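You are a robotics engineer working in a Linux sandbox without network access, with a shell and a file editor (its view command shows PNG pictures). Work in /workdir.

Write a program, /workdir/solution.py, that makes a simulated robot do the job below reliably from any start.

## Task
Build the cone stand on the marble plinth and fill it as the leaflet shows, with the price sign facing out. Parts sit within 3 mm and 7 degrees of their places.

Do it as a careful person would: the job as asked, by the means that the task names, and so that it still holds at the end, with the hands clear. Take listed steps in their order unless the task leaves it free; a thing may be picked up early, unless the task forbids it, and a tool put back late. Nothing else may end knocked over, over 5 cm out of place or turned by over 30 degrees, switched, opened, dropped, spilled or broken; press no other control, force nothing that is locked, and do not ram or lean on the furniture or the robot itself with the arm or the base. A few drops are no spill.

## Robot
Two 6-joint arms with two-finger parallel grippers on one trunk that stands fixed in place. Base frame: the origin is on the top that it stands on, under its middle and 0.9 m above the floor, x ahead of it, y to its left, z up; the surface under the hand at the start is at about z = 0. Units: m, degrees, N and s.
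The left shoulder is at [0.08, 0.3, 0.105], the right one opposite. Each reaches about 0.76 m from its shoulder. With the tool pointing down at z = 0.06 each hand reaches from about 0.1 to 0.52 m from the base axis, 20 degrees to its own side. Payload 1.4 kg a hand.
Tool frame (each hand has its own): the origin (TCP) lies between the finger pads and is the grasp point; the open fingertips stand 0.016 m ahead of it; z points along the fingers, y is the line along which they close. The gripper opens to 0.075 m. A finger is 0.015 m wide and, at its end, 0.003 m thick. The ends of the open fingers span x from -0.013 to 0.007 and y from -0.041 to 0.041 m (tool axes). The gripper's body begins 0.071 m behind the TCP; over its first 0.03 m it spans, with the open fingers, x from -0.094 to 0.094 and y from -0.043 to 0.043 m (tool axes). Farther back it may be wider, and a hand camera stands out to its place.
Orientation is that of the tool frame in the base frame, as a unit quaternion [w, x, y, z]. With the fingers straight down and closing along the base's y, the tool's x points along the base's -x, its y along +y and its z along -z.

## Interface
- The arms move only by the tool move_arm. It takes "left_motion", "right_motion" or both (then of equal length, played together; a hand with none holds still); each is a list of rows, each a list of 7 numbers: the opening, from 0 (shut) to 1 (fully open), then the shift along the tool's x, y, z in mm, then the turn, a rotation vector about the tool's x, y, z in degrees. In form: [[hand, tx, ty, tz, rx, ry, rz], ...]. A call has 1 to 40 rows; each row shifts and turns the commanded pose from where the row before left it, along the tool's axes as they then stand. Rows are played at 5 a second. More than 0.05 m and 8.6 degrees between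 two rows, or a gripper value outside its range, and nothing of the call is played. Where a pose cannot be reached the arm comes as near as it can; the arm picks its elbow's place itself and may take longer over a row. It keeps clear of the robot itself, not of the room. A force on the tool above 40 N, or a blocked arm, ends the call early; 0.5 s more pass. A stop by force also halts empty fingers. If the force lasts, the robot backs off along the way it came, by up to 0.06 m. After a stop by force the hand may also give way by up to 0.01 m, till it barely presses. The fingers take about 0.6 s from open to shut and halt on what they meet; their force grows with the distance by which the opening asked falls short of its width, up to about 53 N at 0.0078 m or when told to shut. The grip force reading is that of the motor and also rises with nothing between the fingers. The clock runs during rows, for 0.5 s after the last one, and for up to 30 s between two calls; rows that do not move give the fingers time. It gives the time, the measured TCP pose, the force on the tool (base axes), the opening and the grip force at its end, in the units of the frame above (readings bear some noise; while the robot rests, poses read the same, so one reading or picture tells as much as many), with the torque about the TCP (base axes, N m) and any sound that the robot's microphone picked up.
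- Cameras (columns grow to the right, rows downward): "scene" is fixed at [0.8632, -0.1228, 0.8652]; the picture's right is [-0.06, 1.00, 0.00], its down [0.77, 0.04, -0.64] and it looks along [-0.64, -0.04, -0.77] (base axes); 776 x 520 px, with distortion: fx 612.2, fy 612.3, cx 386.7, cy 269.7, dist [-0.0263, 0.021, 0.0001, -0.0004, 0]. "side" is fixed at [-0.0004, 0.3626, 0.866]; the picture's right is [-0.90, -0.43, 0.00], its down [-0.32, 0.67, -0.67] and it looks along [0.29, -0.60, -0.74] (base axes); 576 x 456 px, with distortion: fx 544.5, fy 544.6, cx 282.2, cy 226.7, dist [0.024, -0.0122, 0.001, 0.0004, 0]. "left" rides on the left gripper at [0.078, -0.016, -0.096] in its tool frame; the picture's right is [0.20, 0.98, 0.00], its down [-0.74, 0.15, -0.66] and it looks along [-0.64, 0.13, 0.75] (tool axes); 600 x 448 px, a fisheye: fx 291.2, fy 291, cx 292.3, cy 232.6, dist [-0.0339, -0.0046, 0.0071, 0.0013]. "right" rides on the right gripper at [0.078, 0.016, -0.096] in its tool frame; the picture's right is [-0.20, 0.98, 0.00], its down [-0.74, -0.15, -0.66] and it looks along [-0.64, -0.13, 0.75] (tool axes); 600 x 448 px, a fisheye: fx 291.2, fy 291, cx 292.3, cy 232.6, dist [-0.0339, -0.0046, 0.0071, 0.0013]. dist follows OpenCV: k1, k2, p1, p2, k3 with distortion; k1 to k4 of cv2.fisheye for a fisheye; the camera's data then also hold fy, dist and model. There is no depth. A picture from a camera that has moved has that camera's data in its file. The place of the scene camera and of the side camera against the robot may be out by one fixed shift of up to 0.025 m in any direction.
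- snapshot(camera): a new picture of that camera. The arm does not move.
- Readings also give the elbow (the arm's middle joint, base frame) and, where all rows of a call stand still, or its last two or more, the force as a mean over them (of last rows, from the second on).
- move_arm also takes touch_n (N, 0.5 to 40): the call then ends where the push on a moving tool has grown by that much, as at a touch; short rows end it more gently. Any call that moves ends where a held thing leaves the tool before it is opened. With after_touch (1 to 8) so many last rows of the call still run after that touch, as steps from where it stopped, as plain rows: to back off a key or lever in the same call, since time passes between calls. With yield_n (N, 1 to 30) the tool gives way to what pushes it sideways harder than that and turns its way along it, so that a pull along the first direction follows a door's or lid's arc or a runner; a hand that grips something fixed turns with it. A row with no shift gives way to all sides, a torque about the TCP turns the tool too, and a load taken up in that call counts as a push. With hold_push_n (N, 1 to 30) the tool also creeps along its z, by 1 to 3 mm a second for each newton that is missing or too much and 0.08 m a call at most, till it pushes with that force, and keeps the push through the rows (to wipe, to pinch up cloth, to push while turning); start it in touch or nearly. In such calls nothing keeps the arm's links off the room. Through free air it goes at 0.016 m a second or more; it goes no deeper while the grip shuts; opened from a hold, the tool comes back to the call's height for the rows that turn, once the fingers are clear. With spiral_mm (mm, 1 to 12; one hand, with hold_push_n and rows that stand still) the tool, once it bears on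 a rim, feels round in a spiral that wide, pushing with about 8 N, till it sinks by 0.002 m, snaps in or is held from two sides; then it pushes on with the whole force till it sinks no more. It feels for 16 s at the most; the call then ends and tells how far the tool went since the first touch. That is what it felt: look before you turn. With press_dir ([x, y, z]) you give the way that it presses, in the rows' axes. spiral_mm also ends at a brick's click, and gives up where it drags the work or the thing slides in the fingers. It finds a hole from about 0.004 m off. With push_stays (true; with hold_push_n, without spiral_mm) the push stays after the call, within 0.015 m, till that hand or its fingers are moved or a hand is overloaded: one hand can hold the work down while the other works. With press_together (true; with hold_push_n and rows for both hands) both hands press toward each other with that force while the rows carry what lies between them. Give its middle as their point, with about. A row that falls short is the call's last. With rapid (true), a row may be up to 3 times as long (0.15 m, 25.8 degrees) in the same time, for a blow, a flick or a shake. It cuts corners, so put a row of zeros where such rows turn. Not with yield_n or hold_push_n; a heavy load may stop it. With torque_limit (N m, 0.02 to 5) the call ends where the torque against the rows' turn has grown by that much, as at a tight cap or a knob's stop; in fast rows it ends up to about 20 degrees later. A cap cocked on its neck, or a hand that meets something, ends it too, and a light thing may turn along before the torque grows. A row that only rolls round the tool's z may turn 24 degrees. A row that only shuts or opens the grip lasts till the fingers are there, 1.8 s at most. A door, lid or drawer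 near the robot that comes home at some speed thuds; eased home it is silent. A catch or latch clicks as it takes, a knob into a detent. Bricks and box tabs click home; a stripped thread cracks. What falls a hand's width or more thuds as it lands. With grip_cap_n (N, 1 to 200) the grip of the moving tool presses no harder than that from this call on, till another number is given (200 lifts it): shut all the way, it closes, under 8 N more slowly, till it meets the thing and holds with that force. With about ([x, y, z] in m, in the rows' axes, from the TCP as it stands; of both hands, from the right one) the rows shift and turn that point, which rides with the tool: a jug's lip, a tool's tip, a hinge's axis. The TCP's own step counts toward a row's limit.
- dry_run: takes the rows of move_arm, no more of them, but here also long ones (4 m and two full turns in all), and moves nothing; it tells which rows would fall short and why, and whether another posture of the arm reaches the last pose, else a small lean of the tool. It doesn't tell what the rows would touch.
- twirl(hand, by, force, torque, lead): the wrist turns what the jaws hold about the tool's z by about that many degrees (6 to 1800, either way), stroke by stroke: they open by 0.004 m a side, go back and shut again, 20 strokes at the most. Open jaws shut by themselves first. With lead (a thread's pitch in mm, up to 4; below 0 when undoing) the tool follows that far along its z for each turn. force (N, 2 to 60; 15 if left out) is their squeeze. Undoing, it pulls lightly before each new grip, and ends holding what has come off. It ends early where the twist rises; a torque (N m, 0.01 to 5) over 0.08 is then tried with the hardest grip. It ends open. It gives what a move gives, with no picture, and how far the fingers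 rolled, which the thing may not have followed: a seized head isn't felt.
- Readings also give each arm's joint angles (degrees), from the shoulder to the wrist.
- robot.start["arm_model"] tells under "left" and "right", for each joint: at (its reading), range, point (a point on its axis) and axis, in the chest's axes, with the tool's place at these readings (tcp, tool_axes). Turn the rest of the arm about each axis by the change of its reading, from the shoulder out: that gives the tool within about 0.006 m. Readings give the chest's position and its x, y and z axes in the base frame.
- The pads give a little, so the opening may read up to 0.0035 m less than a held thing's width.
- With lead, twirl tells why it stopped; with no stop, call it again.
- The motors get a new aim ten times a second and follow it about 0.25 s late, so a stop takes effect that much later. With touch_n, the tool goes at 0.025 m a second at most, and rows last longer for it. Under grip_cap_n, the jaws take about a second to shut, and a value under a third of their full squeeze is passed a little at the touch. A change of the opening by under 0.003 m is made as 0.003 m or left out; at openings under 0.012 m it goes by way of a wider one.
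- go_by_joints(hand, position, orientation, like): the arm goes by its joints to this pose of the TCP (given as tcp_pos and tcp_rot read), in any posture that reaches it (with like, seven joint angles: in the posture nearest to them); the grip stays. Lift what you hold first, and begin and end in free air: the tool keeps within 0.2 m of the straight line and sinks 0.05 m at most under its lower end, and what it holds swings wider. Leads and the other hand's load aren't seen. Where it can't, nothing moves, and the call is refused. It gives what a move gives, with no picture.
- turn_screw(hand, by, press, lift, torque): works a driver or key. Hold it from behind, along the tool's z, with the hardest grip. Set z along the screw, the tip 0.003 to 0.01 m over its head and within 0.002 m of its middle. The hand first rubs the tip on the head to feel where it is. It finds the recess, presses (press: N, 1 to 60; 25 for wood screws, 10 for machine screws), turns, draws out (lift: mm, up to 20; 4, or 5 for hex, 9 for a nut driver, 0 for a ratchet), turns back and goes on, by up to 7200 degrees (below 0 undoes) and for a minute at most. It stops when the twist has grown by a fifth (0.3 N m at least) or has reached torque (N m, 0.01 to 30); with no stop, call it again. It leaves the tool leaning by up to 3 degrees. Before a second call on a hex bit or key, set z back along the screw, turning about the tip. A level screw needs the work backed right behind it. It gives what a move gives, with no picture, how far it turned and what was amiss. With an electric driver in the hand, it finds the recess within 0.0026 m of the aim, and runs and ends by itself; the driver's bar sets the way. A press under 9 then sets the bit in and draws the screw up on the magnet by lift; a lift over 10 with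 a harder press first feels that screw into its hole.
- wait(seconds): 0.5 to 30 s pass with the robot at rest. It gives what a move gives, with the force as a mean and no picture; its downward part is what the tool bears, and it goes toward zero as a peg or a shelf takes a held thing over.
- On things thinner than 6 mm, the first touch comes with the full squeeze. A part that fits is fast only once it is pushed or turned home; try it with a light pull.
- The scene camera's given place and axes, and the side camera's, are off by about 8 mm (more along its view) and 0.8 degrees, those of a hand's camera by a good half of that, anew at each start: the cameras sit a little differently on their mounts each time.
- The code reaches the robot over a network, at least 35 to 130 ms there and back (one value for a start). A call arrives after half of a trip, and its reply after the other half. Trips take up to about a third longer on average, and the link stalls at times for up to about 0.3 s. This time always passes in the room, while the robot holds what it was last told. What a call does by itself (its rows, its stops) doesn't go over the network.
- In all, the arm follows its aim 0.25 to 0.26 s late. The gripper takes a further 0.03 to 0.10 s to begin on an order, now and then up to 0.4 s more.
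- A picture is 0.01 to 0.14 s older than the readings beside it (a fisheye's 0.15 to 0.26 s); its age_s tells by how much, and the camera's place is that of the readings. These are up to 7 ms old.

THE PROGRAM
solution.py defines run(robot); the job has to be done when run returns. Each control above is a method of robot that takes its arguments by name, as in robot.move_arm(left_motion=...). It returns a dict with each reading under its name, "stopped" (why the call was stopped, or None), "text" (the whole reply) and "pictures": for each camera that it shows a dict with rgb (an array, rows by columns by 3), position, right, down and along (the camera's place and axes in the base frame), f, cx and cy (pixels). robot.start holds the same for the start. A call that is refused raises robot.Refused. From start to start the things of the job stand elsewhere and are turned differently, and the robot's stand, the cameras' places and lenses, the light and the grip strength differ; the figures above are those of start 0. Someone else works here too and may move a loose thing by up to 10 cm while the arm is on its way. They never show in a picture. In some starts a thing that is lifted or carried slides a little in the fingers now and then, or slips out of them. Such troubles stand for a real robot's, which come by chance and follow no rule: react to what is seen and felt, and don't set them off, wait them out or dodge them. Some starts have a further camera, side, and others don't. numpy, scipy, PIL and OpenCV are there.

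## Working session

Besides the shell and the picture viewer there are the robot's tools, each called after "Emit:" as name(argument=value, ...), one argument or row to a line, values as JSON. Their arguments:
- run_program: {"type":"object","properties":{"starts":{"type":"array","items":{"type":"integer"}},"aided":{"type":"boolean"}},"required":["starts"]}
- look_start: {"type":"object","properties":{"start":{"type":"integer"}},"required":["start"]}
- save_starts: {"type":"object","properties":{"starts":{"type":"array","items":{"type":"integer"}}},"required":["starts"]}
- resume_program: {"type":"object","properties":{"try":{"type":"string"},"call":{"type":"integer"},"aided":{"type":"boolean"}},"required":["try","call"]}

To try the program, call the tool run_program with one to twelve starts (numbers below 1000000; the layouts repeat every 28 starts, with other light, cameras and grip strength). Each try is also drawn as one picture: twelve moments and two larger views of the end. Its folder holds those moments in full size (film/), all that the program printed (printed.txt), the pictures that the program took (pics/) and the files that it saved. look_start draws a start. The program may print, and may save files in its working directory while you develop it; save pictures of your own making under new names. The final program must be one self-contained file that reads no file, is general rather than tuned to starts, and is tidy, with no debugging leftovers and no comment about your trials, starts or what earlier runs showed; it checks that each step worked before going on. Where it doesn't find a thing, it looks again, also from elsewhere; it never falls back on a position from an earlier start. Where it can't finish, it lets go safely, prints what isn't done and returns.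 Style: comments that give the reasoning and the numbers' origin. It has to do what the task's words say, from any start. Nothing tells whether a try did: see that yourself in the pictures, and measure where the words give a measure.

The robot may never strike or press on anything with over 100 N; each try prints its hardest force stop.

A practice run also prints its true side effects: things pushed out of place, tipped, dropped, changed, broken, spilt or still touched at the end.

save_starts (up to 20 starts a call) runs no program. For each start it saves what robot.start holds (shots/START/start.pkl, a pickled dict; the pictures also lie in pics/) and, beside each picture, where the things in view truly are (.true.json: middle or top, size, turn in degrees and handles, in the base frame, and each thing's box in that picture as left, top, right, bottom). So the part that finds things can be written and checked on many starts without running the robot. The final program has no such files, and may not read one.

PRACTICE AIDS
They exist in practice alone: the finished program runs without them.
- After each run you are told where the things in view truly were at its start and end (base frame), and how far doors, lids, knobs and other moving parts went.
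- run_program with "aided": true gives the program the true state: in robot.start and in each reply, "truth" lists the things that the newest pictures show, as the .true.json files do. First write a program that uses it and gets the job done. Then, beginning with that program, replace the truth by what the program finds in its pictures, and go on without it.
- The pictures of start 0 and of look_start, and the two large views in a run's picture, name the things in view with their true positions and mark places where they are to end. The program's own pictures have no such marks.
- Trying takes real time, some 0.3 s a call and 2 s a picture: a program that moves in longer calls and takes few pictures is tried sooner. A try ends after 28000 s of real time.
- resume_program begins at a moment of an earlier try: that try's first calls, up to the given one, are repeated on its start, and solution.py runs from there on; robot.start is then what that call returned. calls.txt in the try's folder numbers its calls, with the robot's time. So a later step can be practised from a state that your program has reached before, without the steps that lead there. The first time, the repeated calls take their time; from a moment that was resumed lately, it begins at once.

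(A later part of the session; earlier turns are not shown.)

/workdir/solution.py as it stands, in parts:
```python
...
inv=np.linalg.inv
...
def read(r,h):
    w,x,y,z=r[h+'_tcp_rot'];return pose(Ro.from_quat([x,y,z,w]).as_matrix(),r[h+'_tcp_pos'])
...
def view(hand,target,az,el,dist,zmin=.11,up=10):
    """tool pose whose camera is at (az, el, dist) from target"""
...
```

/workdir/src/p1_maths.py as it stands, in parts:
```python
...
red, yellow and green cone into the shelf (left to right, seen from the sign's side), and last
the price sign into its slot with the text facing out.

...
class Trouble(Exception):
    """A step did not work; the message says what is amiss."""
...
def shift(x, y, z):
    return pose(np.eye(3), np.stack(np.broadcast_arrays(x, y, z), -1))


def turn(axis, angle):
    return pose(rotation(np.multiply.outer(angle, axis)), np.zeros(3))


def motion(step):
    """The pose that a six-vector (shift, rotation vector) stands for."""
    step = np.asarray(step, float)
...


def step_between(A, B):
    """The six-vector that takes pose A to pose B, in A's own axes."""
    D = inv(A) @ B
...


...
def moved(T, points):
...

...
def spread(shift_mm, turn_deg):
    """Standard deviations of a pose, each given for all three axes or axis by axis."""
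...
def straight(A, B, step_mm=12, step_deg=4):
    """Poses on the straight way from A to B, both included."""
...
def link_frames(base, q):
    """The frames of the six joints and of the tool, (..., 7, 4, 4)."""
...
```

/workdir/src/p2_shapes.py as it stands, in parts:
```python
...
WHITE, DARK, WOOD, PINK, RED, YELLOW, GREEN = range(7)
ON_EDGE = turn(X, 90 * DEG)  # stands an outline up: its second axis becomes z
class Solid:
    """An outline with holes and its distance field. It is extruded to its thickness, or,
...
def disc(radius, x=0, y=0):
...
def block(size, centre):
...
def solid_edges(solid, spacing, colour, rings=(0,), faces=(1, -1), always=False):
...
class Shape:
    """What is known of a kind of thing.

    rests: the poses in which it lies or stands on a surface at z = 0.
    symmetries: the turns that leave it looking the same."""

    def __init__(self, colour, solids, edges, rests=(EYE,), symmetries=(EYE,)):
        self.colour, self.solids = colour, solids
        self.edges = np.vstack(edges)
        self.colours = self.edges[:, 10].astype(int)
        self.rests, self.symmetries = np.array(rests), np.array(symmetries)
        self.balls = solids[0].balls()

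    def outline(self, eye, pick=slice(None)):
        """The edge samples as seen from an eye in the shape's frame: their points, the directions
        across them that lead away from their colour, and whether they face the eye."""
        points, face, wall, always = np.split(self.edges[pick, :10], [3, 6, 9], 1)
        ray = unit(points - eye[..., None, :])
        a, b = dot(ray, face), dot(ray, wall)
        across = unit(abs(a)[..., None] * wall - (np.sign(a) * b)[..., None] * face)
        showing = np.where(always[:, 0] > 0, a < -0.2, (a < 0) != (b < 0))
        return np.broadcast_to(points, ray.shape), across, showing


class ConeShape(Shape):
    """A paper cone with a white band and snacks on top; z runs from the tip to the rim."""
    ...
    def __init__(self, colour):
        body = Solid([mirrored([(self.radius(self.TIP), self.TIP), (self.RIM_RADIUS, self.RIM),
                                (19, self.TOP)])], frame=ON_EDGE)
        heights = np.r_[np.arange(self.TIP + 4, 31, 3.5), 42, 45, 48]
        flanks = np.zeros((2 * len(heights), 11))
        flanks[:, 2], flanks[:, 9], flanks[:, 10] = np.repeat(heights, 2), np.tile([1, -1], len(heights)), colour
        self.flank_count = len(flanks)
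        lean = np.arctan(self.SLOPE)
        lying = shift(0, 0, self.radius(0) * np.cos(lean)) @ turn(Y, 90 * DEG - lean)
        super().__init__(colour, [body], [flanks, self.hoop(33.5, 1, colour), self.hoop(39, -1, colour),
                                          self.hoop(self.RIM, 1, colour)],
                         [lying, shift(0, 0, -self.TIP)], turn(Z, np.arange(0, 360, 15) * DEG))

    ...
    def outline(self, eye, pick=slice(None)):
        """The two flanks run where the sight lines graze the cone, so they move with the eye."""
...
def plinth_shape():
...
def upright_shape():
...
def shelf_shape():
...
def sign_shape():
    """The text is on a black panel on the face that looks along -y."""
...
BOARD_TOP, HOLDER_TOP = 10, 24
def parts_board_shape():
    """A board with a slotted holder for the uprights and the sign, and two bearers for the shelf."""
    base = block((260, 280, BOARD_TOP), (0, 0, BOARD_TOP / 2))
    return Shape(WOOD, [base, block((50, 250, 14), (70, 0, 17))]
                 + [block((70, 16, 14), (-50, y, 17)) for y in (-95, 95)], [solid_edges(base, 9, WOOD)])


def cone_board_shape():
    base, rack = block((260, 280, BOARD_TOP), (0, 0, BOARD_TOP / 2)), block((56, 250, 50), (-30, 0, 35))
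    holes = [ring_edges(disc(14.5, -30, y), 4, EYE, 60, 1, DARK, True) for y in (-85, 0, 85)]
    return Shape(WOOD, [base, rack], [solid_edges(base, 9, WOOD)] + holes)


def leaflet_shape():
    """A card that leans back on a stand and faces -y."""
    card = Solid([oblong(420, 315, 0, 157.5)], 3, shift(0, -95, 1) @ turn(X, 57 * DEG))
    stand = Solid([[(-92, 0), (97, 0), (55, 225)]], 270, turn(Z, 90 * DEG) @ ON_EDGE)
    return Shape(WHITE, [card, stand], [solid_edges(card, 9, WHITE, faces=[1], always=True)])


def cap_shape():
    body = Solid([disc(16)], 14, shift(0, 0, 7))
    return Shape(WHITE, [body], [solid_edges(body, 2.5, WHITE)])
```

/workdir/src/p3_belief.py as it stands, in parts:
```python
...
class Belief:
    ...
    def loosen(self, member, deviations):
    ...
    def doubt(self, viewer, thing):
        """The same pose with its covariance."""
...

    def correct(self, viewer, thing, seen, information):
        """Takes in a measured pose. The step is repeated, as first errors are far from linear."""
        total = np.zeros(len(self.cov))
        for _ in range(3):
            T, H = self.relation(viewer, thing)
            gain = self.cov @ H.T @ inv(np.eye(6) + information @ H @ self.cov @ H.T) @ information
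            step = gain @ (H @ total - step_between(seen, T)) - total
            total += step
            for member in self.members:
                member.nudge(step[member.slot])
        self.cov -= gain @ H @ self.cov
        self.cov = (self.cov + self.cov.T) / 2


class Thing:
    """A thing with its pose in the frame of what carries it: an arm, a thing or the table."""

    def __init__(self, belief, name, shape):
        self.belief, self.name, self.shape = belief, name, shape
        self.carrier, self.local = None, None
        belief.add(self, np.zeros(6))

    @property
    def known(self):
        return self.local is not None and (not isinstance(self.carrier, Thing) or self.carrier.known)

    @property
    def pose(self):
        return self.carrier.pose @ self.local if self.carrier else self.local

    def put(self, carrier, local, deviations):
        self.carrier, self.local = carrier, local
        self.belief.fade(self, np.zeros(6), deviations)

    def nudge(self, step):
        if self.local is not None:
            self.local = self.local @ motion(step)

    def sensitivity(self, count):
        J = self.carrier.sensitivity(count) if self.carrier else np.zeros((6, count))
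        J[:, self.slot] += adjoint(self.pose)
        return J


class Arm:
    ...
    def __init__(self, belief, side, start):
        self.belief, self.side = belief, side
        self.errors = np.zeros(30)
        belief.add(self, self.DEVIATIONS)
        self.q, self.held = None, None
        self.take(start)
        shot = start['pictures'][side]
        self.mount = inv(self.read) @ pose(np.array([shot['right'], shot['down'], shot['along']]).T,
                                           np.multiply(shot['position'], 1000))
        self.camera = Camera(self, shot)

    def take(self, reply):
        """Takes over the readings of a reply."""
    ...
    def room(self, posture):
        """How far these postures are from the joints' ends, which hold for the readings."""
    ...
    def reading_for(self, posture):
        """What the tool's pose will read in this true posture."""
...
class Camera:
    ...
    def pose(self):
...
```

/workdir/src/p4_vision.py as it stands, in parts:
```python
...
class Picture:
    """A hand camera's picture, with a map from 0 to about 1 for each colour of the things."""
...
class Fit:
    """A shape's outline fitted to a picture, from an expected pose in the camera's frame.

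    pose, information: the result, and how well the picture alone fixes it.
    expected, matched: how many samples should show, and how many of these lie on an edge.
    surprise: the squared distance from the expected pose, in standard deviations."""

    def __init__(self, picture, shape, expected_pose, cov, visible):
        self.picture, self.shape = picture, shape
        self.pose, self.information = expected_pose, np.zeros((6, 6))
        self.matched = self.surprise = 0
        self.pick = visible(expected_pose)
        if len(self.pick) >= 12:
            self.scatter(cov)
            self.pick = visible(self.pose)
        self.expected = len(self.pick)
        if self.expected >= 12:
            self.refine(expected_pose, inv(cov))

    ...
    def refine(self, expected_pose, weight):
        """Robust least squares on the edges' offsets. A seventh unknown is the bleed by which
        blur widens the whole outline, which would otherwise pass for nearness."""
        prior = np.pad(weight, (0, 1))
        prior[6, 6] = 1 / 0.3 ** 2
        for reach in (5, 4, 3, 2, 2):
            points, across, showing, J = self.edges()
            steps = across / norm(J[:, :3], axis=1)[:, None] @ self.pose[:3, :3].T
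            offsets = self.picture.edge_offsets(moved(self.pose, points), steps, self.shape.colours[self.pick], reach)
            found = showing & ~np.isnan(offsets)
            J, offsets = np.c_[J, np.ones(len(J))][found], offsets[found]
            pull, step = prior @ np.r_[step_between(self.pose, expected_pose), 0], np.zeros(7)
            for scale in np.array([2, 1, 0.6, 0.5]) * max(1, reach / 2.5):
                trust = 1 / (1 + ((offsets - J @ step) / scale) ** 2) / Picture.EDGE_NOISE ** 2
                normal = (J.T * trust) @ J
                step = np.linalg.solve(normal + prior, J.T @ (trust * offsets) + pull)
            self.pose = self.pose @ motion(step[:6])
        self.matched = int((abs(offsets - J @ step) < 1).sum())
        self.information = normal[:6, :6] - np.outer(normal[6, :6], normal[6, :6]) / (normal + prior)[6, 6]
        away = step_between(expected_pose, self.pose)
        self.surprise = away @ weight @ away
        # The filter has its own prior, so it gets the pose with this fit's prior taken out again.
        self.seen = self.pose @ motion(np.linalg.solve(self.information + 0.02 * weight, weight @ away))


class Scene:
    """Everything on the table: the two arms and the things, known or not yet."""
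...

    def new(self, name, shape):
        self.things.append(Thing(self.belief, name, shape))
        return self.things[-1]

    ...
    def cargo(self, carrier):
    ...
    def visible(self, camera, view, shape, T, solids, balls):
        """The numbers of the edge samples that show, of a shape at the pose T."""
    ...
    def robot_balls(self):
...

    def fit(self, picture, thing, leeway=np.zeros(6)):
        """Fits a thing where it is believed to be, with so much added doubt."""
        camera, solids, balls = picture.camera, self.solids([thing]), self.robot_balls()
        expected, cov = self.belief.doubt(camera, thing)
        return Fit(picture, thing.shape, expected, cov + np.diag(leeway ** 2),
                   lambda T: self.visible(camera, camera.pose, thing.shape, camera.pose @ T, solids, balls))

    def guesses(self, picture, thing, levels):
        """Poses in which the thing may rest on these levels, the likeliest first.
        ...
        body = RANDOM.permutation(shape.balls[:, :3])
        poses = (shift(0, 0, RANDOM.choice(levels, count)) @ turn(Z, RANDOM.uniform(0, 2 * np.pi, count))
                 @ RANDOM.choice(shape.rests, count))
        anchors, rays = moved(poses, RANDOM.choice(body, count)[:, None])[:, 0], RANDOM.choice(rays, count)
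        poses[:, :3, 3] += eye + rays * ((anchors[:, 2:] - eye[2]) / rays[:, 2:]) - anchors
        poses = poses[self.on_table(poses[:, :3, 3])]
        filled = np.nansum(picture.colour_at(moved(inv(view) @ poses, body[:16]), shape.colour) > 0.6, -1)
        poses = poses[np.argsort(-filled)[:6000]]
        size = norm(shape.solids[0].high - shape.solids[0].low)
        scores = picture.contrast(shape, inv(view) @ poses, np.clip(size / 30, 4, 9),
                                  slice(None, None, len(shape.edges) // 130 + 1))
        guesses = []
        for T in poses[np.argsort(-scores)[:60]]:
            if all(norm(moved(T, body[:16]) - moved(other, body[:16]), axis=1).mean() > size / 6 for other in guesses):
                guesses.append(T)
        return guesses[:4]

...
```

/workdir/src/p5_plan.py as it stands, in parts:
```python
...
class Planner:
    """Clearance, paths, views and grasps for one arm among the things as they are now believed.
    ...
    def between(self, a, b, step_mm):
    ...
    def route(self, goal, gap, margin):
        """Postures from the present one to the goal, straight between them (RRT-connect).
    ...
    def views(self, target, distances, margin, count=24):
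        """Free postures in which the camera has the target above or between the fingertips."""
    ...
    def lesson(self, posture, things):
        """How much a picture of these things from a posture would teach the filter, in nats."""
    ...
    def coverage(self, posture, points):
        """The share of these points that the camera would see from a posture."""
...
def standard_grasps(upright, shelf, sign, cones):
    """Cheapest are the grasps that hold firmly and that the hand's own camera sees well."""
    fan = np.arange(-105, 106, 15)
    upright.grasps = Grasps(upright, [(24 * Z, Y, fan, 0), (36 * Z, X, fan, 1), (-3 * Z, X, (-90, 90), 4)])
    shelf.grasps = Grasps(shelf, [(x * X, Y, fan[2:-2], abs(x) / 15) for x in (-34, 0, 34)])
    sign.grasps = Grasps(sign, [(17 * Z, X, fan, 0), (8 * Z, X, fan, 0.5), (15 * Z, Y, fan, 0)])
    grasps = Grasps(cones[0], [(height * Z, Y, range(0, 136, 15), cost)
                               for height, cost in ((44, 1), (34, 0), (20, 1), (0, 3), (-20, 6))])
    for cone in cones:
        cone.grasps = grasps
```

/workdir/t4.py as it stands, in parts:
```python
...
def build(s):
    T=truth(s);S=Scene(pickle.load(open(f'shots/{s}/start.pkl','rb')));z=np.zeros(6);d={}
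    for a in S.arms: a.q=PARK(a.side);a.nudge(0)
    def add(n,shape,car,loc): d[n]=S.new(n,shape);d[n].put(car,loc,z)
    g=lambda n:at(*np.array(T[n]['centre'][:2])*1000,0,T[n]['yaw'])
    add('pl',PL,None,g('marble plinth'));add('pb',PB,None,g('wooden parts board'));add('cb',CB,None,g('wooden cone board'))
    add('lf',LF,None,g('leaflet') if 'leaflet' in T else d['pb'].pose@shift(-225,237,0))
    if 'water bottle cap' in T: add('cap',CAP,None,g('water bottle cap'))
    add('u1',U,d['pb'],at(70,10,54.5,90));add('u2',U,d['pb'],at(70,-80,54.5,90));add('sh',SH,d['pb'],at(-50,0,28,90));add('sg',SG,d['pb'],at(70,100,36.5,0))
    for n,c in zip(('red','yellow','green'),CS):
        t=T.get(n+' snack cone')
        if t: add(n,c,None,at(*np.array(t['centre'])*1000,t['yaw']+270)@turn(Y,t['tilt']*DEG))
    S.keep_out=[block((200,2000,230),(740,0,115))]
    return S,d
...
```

```bash
cd /workdir/src && python - <<'EOF'
s=open('p2_shapes.py').read()
s=s.replace('''    symmetries: the turns that leave it looking the same."""

    def __init__(self, colour, solids, edges, rests=(EYE,), symmetries=(EYE,)):
        self.colour, self.solids = colour, solids
''','''    symmetries: the turns that leave it looking the same.
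    roughness: how far (mm) even a perfect fit of this model may be off."""

    def __init__(self, colour, solids, edges, rests=(EYE,), symmetries=(EYE,), roughness=0.15):
        self.colour, self.solids = colour, solids
        self.size = norm(solids[0].high - solids[0].low)
        self.roughness = np.diag(spread(roughness, 1.5 * roughness / self.size / DEG) ** 2)
''')
s=s.replace("turn(Z, np.arange(0, 360, 15) * DEG))","turn(Z, np.arange(0, 360, 15) * DEG), 0.5)")
s=s.replace("for y in (-95, 95)], [solid_edges(base, 9, WOOD)])","for y in (-95, 95)],\n                 [solid_edges(base, 9, WOOD)], roughness=0.5)")
s=s.replace("[solid_edges(base, 9, WOOD)] + holes)","[solid_edges(base, 9, WOOD)] + holes, roughness=0.5)")
s=s.replace("faces=[1], always=True)])\n\n\ndef cap","faces=[1], always=True)], roughness=4)\n\n\ndef cap")
s=s.replace("[solid_edges(body, 2.5, WHITE)])","[solid_edges(body, 2.5, WHITE)], roughness=1)")
s=s.replace("(15 * Z, Y, fan, 0)])","(15 * Z, Y, fan, 0)])")
open('p2_shapes.py','w').write(s)
s=open('p3_belief.py').read()
s=s.replace('''    def correct(self, viewer, thing, seen, information):
        """Takes in a measured pose. The step is repeated, as first errors are far from linear."""
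        total = np.zeros(len(self.cov))
''','''    def surprise(self, viewer, thing, fit):
        """How far a fitted pose is from the believed one, in squared standard deviations."""
        T, cov = self.doubt(viewer, thing)
        away = step_between(fit.seen, T)
        return away @ np.linalg.solve(np.eye(6) + fit.information @ cov, fit.information @ away)

    def correct(self, viewer, thing, fit):
        """Takes in a fitted pose. The step is repeated, as first errors are far from linear."""
        total, seen, information = np.zeros(len(self.cov)), fit.seen, fit.information
''')
s=s.replace('''        self.q, self.held = None, None
        self.take(start)
''','''        self.q, self.held = None, None
        self.take(start)
        self.command, self.grip = self.read, self.gap / GAP_OPEN
''')
open('p3_belief.py','w').write(s)
s=open('p4_vision.py').read()
s=s.replace('''    expected, matched: how many samples should show, and how many of these lie on an edge.
    surprise: the squared distance from the expected pose, in standard deviations."""''','''    expected, matched: how many samples should show, and how many of these lie on an edge."""''')
s=s.replace("self.matched = self.surprise = 0","self.matched = 0")
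s=s.replace('''        self.information = normal[:6, :6] - np.outer(normal[6, :6], normal[6, :6]) / (normal + prior)[6, 6]
        away = step_between(expected_pose, self.pose)
        self.surprise = away @ weight @ away
        # The filter has its own prior, so it gets the pose with this fit's prior taken out again.
        self.seen = self.pose @ motion(np.linalg.solve(self.information + 0.02 * weight, weight @ away))
''','''        sharp = normal[:6, :6] - np.outer(normal[6, :6], normal[6, :6]) / (normal + prior)[6, 6]
        self.information = np.linalg.solve(np.eye(6) + sharp @ self.shape.roughness, sharp)
        # The filter has its own prior, so it gets the pose with this fit's prior taken out again.
        away = step_between(expected_pose, self.pose)
        self.seen = self.pose @ motion(np.linalg.solve(sharp + 0.05 * weight, weight @ away))
''')
s=s.replace('''    def fit(self, picture, thing, leeway=np.zeros(6)):
        """Fits a thing where it is believed to be, with so much added doubt."""
        camera, solids, balls = picture.camera, self.solids([thing]), self.robot_balls()
        expected, cov = self.belief.doubt(camera, thing)
        return Fit(picture, thing.shape, expected, cov + np.diag(leeway ** 2),
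                   lambda T: self.visible(camera, camera.pose, thing.shape, camera.pose @ T, solids, balls))
''','''    def fit(self, picture, thing, expected, cov):
        camera, solids, balls = picture.camera, self.solids([thing]), self.robot_balls()
        return Fit(picture, thing.shape, expected, cov,
                   lambda T: self.visible(camera, camera.pose, thing.shape, camera.pose @ T, solids, balls))

    def track(self, picture, thing):
        """Corrects the belief by a thing's outline near its believed place.

        Returns True if it is there, False if it should show but does not, and None if this
        picture cannot tell."""
        camera, belief = picture.camera, self.belief
        expected, cov = belief.doubt(camera, thing)
        fit = self.fit(picture, thing, expected, cov)
        if fit.expected < 20 or camera.focal[0] * thing.shape.size < 40 * norm(expected[:3, 3]):
            return None
        if fit.share < 0.6 or belief.surprise(camera, thing, fit) > 25:
            if fit.expected < 0.35 * thing.shape.outline(inv(expected)[:3, 3])[2].sum():
                return None
            wide = self.fit(picture, thing, expected, cov + np.diag(thing.leeway ** 2))
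            if wide.share > 0.65 and wide.matched >= 30:  # it has been nudged, or it has slid
                belief.loosen(thing, thing.leeway)
                fit = wide
            elif fit.share > 0.4:
                return None
            else:
                return False
        belief.correct(camera, thing, fit)
        return True

    def detect(self, picture, thing, levels):
        """Looks for a thing anywhere in a picture; True if it is found."""
        camera, shape, tries = picture.camera, thing.shape, []
        thing.local = None
        for guess in self.guesses(picture, thing, levels):
            for angle in (0, np.pi):  # the outline may hardly tell the two ways round apart
                T = shift(*guess[:3, 3]) @ turn(Z, angle) @ pose(guess[:3, :3], np.zeros(3))
                fit = self.fit(picture, thing, inv(camera.pose) @ T, np.diag(spread(shape.size / 40 + 2, 4) ** 2))
                whole = shape.outline(inv(fit.pose)[:3, 3])[2].sum()
                if fit.share > 0.65 and fit.matched > max(0.4 * whole, 25):
                    fits = [fit] + [self.fit(picture, load, fit.pose @ load.local, np.diag(spread(1.5, 1) ** 2))
                                    for load in self.cargo(thing)]
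                    tries.append((sum(2 * one.matched - one.expected for one in fits), T, fit))
        for _, T, fit in sorted(tries, key=lambda one: -one[0])[:1]:
            thing.put(None, T, np.zeros(6))
            self.belief.loosen(thing, 25 * thing.leeway if thing.flat else 2 * thing.leeway)
            if self.belief.surprise(camera, thing, fit) < 30:
                self.belief.correct(camera, thing, fit)
                return True
            thing.local = None
        return False
''')
s=s.replace("        size = norm(shape.solids[0].high - shape.solids[0].low)\n","").replace("np.clip(size / 30","np.clip(shape.size / 30").replace("> size / 6 for other","> shape.size / 6\n                   for other")
s=s.replace("    def new(self, name, shape):\n        self.things.append(Thing(self.belief, name, shape))","    def new(self, name, shape, flat=False):\n        self.things.append(Thing(self.belief, name, shape, flat))")
s=s.replace("            thing.put(None, T, np.zeros(6))\n            self.belief.loosen(thing, 25 * thing.leeway if thing.flat else 2 * thing.leeway)\n","            thing.put(None, T, spread((100, 100, 0.1), (0.03, 0.03, 30)) if thing.flat else spread(12, 12))\n")
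open('p4_vision.py','w').write(s)
s=open('p3_belief.py').read()
s=s.replace('''    """A thing with its pose in the frame of what carries it: an arm, a thing or the table."""

    def __init__(self, belief, name, shape):
        self.belief, self.name, self.shape = belief, name, shape
''','''    """A thing with its pose in the frame of what carries it: an arm, a thing or the table.

    flat: it always stands level on the table. leeway: what a nudge or a slide may change."""

    def __init__(self, belief, name, shape, flat):
        self.belief, self.name, self.shape, self.flat = belief, name, shape, flat
        self.leeway = spread((4, 4, 0), (0, 0, 2)) if flat else spread(3, 500 / shape.size)
''')
open('p3_belief.py','w').write(s)
s=open('p5_plan.py').read()
s=s.replace("(15 * Z, Y, fan, 0)])","(15 * Z, Y, fan, 0), (21 * Z, Y, fan[4:-4], 0)])")
open('p5_plan.py','w').write(s)
EOF
cat > p6_move.py <<'EOF'

# ---------------------------------------------------------------- moving and looking

class Mover:
    """Drives the arms and their cameras, and keeps the scene up to date."""
    # Spots on the table whose surroundings cover it, in the order in which they are searched.
    SPOTS = np.array([(260, -40), (290, -400), (430, 250), (470, -130), (450, 470), (300, -220), (500, 80),
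                      (230, 200), (280, -600), (560, 330), (480, -480), (150, -100), (260, 480)])

    def __init__(self, robot):
        self.robot, self.scene = robot, Scene(robot.start)
        self.arms = self.scene.arms

    def play(self, arm, commands, rest=2, **options):
        """Plays commanded poses, a row each, then rows at rest. Returns why it stopped, if it did."""
        commands = [arm.command, *commands]
        commands += commands[-1:] * rest
        for first in range(0, len(commands) - 1, 40):
            part = commands[first:first + 41]
            rows = [[float(arm.grip), *(step_between(a, b) / spread(1, 1)).tolist()] for a, b in zip(part, part[1:])]
            reply = self.robot.move_arm(**{arm.side + '_motion': rows}, **options)
            for each in self.arms:
                each.take(reply)
            stop = reply['stopped'] or ('out of reach' if 'out of reach' in reply['text'] else None)
            arm.command = arm.read if stop else part[-1]
            if stop:
                return stop

    def travel(self, arm, goal, margin=15):
        """Goes round all that is known to a posture."""
        planner = Planner(self.scene, arm)
        path = planner.route(goal, max(arm.gap, arm.grip * GAP_OPEN), margin)
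        commands = []
        for a, b in zip(path, path[1:]):
            steps = planner.between(a, b, 16 if arm.held else 19)[1:]
            commands += [arm.reading_for(posture) for posture in [*steps, b]]  # pauses at corners
        stop = self.play(arm, [*straight(arm.command, arm.reading_for(path[0]))[1:], *commands])
        if stop:
            raise Trouble(f'the {arm.side} arm stopped on its way: {stop}')

    def glide(self, arm, tool, step_mm=8, **options):
        """Moves the tool straight to a true pose nearby.

        The soft joints lag behind their command by about the same amount there as here, so the
        command moves by just the change that the readings are to make."""
        posture = arm.posture(tool)
        if arm.room(posture) < 0:
            raise Trouble(f'the {arm.side} arm cannot reach where it should go')
        goal = arm.reading_for(posture)
        command = pose(arm.command[:3, :3] @ arm.read[:3, :3].T @ goal[:3, :3],
                       arm.command[:3, 3] - arm.read[:3, 3] + goal[:3, 3])
        return self.play(arm, straight(arm.command, command, step_mm)[1:], **options)

    def park(self, arm):
        """Folds an arm up at its own side, out of the other's way."""
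        posture = np.array([65 if arm.side == 'left' else -65, -25, 10, -45, 0, 0]) * DEG
        if abs(arm.posture(arm.pose) - posture).max() > 8 * DEG:
            self.travel(arm, posture)

    def other(self, arm):
        return self.arms[arm is self.arms[0]]

    def look(self, arm):
        """Takes a picture and tracks every known thing in it; returns it and what each gave."""
        picture = Picture(arm.camera, self.robot.snapshot(camera=arm.side)['pictures'][arm.side]['rgb'])
        seen = {}
        for thing in self.scene.things:
            if thing.known:
                self.scene.belief.loosen(thing, thing.leeway / 80)  # keeps the filter open to news
                seen[thing] = self.scene.track(picture, thing)
        return picture, seen

    def go_to_view(self, arm, target, distances, worth, margin=20):
        """Goes to the view of a point that is worth most, and nearer ones first if all else is equal."""
        planner, here = Planner(self.scene, arm), arm.posture(arm.pose)
        postures = planner.views(target, distances, margin)
        values = [worth(planner, posture) - norm((posture - here) * planner.LEVERS) / 1500 for posture in postures]
        for best in np.argsort(values)[::-1][:3]:
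            try:
                self.travel(arm, postures[best], margin)
                return True
            except Trouble:
                if arm.held:
                    raise
        return False

    def inspect(self, arm, things, distances=(150, 260)):
        """Looks at things from where that teaches most; returns what the tracking gave."""
        target = np.mean([moved(thing.pose, thing.shape.balls[:, :3]).mean(0) for thing in things], 0)
        if self.go_to_view(arm, target, distances, lambda planner, posture: planner.lesson(posture, things)):
            return self.look(arm)[1]
        return {}

    def survey(self, spot):
        """A picture of a spot's surroundings by the nearest free hand, or None if there is no view."""
        arm = min((arm for arm in self.arms if not arm.held), key=lambda arm: norm(arm.base[:2, 3] - spot))
        if not self.other(arm).held:
            self.park(self.other(arm))
        patch = np.c_[np.vstack([disc(radius, *spot)[::4] for radius in (50, 120, 190)]), np.full(48, 30)]
        if self.go_to_view(arm, np.r_[spot, 20], (280, 420),
                           lambda planner, posture: 10 * planner.coverage(posture, patch), 25):
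            return self.look(arm)[0]

EOF
cat > p7_job.py <<'EOF'

# ---------------------------------------------------------------- the job

def level(x, y, z, yaw_deg=0):
    return shift(x, y, z) @ turn(Z, yaw_deg * DEG)


class Job(Mover):

    def __init__(self, robot):
        super().__init__(robot)
        new = self.scene.new
        upright, shelf, sign = upright_shape(), shelf_shape(), sign_shape()
        cones = [ConeShape(colour) for colour in (RED, YELLOW, GREEN)]
        standard_grasps(upright, shelf, sign, cones)
        self.plinth = new('plinth', plinth_shape(), flat=True)
        self.parts_board = new('parts board', parts_board_shape(), flat=True)
        self.cone_board = new('cone board', cone_board_shape(), flat=True)
        self.leaflet = new('leaflet', leaflet_shape(), flat=True)
        self.shelf = new('shelf', shelf)
        self.uprights = [new(f'{which} upright', upright) for which in ('first', 'second')]
        self.sign = new('price sign', sign)
        self.cones = [new(f'{name} cone', shape) for name, shape in zip(('red', 'yellow', 'green'), cones)]
        self.cap = new('bottle cap', cap_shape(), flat=True)
        for part, seat in zip([self.shelf, *self.uprights, self.sign],
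                              [level(-50, 0, 28, 90), level(70, 10, 54.5, 90), level(70, -80, 54.5, 90), level(70, 100, 36.5)]):
            part.put(self.parts_board, seat, spread(1, 1))

    def rise(self, arm):
        """Leans the upper arm back, which lifts the hand straight off whatever lies under it."""
        postures = np.linspace(arm.q, arm.q - [0, 26 * DEG, 0, 0, 0, 0], 8)[1:]
        self.play(arm, link_frames(SHOULDERS[arm.side], postures)[:, 6])

    def explore(self):
        """Finds all things. Until then the hands stay above the tallest loose thing, and short of
        the far side, where the leaflet and the bottle stand."""
        self.scene.keep_out = [Solid([[(150, 0), (900, 0), (900, 280), (575, 280), (490, 140), (150, 140)]], 2000, ON_EDGE)]
        for arm in self.arms:
            self.rise(arm)
        wanted = [self.plinth, self.parts_board, self.cone_board, self.leaflet, *self.cones]
        for count, spot in enumerate(np.tile(self.SPOTS, (3, 1))):
            if count >= 5 and all(thing.known for thing in wanted):
                break
            picture = self.survey(spot)
            for thing in wanted + [self.cap]:
                if picture and not thing.known:
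                    self.scene.detect(picture, thing, [0] if thing.flat else [0, BOARD_TOP])
        missing = [thing.name for thing in wanted if not thing.known]
        if missing:
            raise Trouble('not found: ' + ', '.join(missing))
        self.scene.keep_out = [block((200, 2000, 230), (740, 0, 115))]

    def calibrate(self):
        for arm in self.arms:
            self.park(self.other(arm))
            board = min(self.parts_board, self.cone_board, key=lambda board: norm((board.pose - arm.base)[:2, 3]))
            for things in ([self.plinth], [board, *self.scene.cargo(board)]):
                for _ in range(6):
                    self.inspect(arm, things, (170, 330))

EOF
cd /workdir && cat > dev/hook.py <<'EOF'

# ======== development only
import pickle, time, traceback
np.set_printoptions(precision=1, suppress=True, linewidth=200)
LOG = []
class Spy:
    def __init__(s, robot): s.r = robot; s.start = robot.start; s.Refused = robot.Refused; s.n = 0; s.truth = robot.start.get('truth'); s.job = None; s.last = robot.start
    def __getattr__(s, name):
        def call(**kw):
            r = getattr(s.r, name)(**kw); s.n += 1
            if r.get('truth'): s.truth = r['truth']
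            if 'clock' in r: s.last = r
            e = dict(n=s.n, call=name, kw=kw, r={k: v for k, v in r.items() if k != 'arm_model'})
            if s.job:
                e['cmd'] = {a.side: a.command for a in s.job.arms}; e['err'] = {a.side: a.errors.copy() for a in s.job.arms}
                e['things'] = {t.name: (getattr(t.carrier, 'name', None) or getattr(t.carrier, 'side', None), t.local, t.pose) for t in s.job.scene.things if t.known}
                e['gap'] = {a.side: a.gap for a in s.job.arms}
            LOG.append(e)
            if name != 'dry_run' and name != 'snapshot':
                ex = [l for l in r['text'].split('\n') if not l.startswith(('left_', 'right_', 'chest', 'clock', 'right joints', 'left joints'))]
                if ex: print('   #%d TEXT' % s.n, ex)
            return r
        return call
def say(*a): print('#%d %.0fs' % (SPY.n, SPY.last['clock']), *a, flush=True)
_fit, _track, _detect, _look = Scene.fit, Scene.track, Scene.detect, Mover.look
FITS = []; NOTES = []
def fit_(s, p, t, *a):
    f = _fit(s, p, t, *a); f.thing = t; f.sur = s.belief.surprise(p.camera, t, f) if f.expected >= 12 and t.known else -1; FITS.append(f); return f
def short(t): return ''.join(w[:2] for w in t.name.split())
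def track_(s, p, t):
    FITS.clear(); r = _track(s, p, t)
    if FITS and FITS[0].expected >= 20: NOTES.append(short(t) + {True: '+', False: '-', None: '?'}[r] + '>'.join('%d/%d(%.0f)' % (f.matched, f.expected, f.sur) for f in FITS))
    return r
def detect_(s, p, t, *a):
    FITS.clear(); t0 = time.process_time(); r = _detect(s, p, t, *a)
    if FITS: say('  detect', t.name, r, ['%d/%d' % (f.matched, f.expected) for f in FITS if f.thing is t], t.pose[:3, 3] if r else '', '%.1fs' % (time.process_time() - t0))
    return r
def look_(s, arm):
    NOTES.clear(); r = _look(s, arm); say('look', arm.side[0], *NOTES); return r
Scene.fit, Scene.track, Scene.detect, Mover.look = fit_, track_, detect_, look_
def show(job):
    for a in job.arms: print(a.side, *[str(np.round(x, 2).tolist()) for x in (a.errors / np.r_[spread(1, 1), [DEG] * 18, spread(1, 1)]).reshape(5, 6)])
    for t in job.scene.things:
        if t.known: print('  ', t.name, t.pose[:3, 3], 'yaw %.1f' % np.degrees(np.arctan2(t.pose[1, 0], t.pose[0, 0])), 'z', np.round(t.pose[:3, 2], 2).tolist(), getattr(t.carrier, 'name', ''))
def run(robot):
    global SPY
    SPY = Spy(robot); t0 = time.time()
    try:
        job = Job(SPY); SPY.job = job
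        main(job)
    except Exception: traceback.print_exc(file=__import__('sys').stdout)
    finally:
        if SPY.job: show(SPY.job)
        print('real %.0f s, cpu %.0f s' % (time.time() - t0, time.process_time()))
        pickle.dump(dict(start=robot.start, log=LOG), open('log.pkl', 'wb'))
EOF
cat > dev/m1.py <<'EOF'
def main(job):
    job.explore(); show(job)
    job.calibrate(); show(job)
    R, L = job.arms
    for t in job.cones:
        for i in range(2): job.inspect(L, [t], (110, 200))
    job.park(L)
    for t in job.uprights + [job.sign, job.shelf]:
        for i in range(2): job.inspect(R, [t], (110, 200))
EOF
cat > mk.sh <<'EOF'
#!/bin/bash
cd /workdir; cat src/p*.py dev/hook.py dev/$1.py > solution.py; python -m py_compile solution.py && wc -l solution.py
EOF
chmod +x mk.sh; ./mk.sh m1
cat > fake.py <<'EOF'
"""kinematic fake robot with blank pictures, to shake out bugs"""
import pickle,numpy as np,sys
import solution as S
class Fake:
    class Refused(Exception): pass
    def __init__(s,n):
        s.start=pickle.load(open(f'shots/{n}/start.pkl','rb'));s.r=dict(s.start);sc=S.Scene(s.start);s.T={a.side:a.read for a in sc.arms}
    def move_arm(s,**kw):
        for h in s.T:
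            for row in kw.get(h+'_motion',[]):
                assert np.linalg.norm(row[1:4])<50 and np.linalg.norm(row[4:])<8.6,row
                s.T[h]=s.T[h]@S.motion(np.array(row[1:])*S.spread(1,1));s.r[h+'_finger_gap']=row[0]*.075;s.r['clock']+=.2
            x,y,z,w=S.Rotation.from_matrix(s.T[h][:3,:3]).as_quat();s.r[h+'_tcp_rot']=[w,x,y,z];s.r[h+'_tcp_pos']=s.T[h][:3,3]/1000
        s.r['text']='';return dict(s.r)
    def snapshot(s,camera): return dict(pictures=s.start['pictures'],text='',stopped=None)
if __name__=='__main__':
    import os;f=Fake(int(sys.argv[1]));os.chdir('/tmp');S.run(f)
EOF
timeout 200 python fake.py 18 2>&1 | head -60
```

```text
1389 solution.py
   #1 TEXT ['']
   #2 TEXT ['']
   #3 TEXT ['']
   #4 TEXT ['']
   #5 TEXT ['']
   #6 TEXT ['']
#7 22s look r
#7 22s   detect plinth False ['25/170', '26/170', '25/170', '22/170', '27/169', '25/169', '21/170', '18/170']  1.1s
#7 22s   detect parts board False ['34/64', '19/62', '26/62', '25/63', '32/64', '32/65', '28/51', '29/70']  0.7s
#7 22s   detect cone board False ['39/156', '37/129', '38/157', '29/141', '25/92', '12/83', '19/109', '18/111']  0.8s
#7 22s   detect leaflet False ['27/122', '0/0', '14/112', '0/0', '9/63', '0/6', '25/135', '0/0']  0.8s
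#7 22s   detect bottle cap False ['13/40', '12/40', '12/40', '11/40', '16/40', '14/40', '17/40', '15/40']  0.4s
   #8 TEXT ['']
   #9 TEXT ['']
#10 31s look r
#10 31s   detect plinth False ['41/170', '34/170', '32/170', '35/170', '35/103', '32/101', '31/126', '41/126']  0.7s
#10 31s   detect parts board False ['18/104', '11/103', '13/103', '38/104', '36/107', '37/107', '45/106', '19/105']  0.9s
#10 31s   detect cone board False ['69/151', '59/153', '66/164', '70/162', '46/130', '51/150', '13/153', '52/164']  1.0s
#10 31s   detect leaflet False ['19/72', '15/76', '27/79', '10/42', '18/108', '0/0', '29/78', '6/55']  1.0s
#10 31s   detect bottle cap False ['10/40', '11/40', '8/40', '10/40', '13/25', '13/26', '12/40', '12/40']  0.4s
   #11 TEXT ['']
   #12 TEXT ['']
#13 41s look l
#13 41s   detect plinth False ['45/170', '42/170', '67/170', '45/170', '85/170', '71/170', '40/170', '33/170']  0.7s
#13 41s   detect parts board False ['56/114', '57/113', '32/105', '32/106', '32/106', '32/106', '32/105', '32/106']  0.7s
#13 41s   detect cone board False ['58/145', '62/173', '39/173', '38/148', '16/173', '21/175', '38/171', '33/143']  1.0s
#13 41s   detect leaflet False ['52/124', '0/0', '62/118', '0/0', '26/83', '0/0', '42/127', '0/0']  0.6s
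#13 41s   detect red cone False ['35/105', '0/0', '33/105', '0/0', '27/102', '0/0', '33/103', '0/0']  0.3s
#13 41s   detect yellow cone True ['27/60', '49/105', '47/60', '57/105', '49/105', '0/0', '14/60', '52/105'] [684.   44.9  16.3] 0.2s
#13 41s   detect bottle cap False ['18/40', '17/40', '10/40', '10/40', '17/40', '18/40', '10/40', '10/40']  0.3s
   #14 TEXT ['']
   #15 TEXT ['']
   #16 TEXT ['']
#17 55s look r yeco-0/94(0)>0/96(0)
#17 55s   detect plinth False ['43/170', '14/170', '49/170', '39/170', '45/160', '44/167', '45/170', '48/170']  0.6s
#17 55s   detect parts board False ['44/116', '41/115', '44/115', '48/116', '46/107', '43/106', '44/103', '45/111']  0.8s
#17 55s   detect cone board False ['43/157', '46/123', '46/123', '36/153', '65/179', '59/175', '44/171', '57/88']  1.0s
#17 55s   detect leaflet False ['67/152', '0/0', '70/161', '0/0', '66/161', '0/0', '71/155', '0/0']  0.6s
#17 55s   detect bottle cap False ['20/40', '20/40', '20/40', '18/40', '20/40', '20/40', '20/40', '19/40']  0.4s
   #18 TEXT ['']
   #19 TEXT ['']
   #20 TEXT ['']
#21 67s look l
#21 67s   detect plinth False ['55/162', '43/162', '40/161', '54/162', '26/165', '21/160', '33/163', '37/170']  0.9s
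#21 67s   detect parts board False ['52/120', '54/120', '53/114', '52/114', '55/120', '53/120', '45/114', '55/114']  0.8s
#21 67s   detect cone board False ['43/178', '41/178', '66/175', '38/176', '65/178', '48/178', '27/142', '37/169']  1.4s
#21 67s   detect leaflet False ['14/111', '28/92', '13/83', '31/102', '31/85', '5/17', '15/114', '12/122']  1.8s
#21 67s   detect red cone True ['35/102', '52/85', '29/102', '25/93', '33/102', '32/93', '37/102', '54/81'] [524.5 615.9  18.5] 0.6s
#21 67s   detect bottle cap False ['13/40', '13/40', '13/40', '13/40', '13/40', '13/40', '13/40', '13/40']  0.5s
   #22 TEXT ['']
   #23 TEXT ['']
   #24 TEXT ['']
#25 80s look r
#25 80s   detect plinth False ['38/161', '47/167', '47/162', '41/161', '41/170', '41/170', '19/170', '26/170']  0.9s
#25 80s   detect parts board False ['42/108', '42/108', '37/105', '67/105', '56/120', '36/120', '37/107', '38/107']  0.9s
#25 80s   detect cone board False ['44/165', '41/155', '30/159', '28/166', '61/163', '68/163', '72/146', '48/166']  1.3s
#25 80s   detect leaflet False ['78/161', '0/0', '32/139', '0/0', '50/161', '0/0', '14/73', '5/140']  1.1s
#25 80s   detect bottle cap False ['16/40', '18/40', '14/40', '15/40', '17/40', '15/40', '15/40', '14/40']  0.4s
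   #26 TEXT ['']
   #27 TEXT ['']
```

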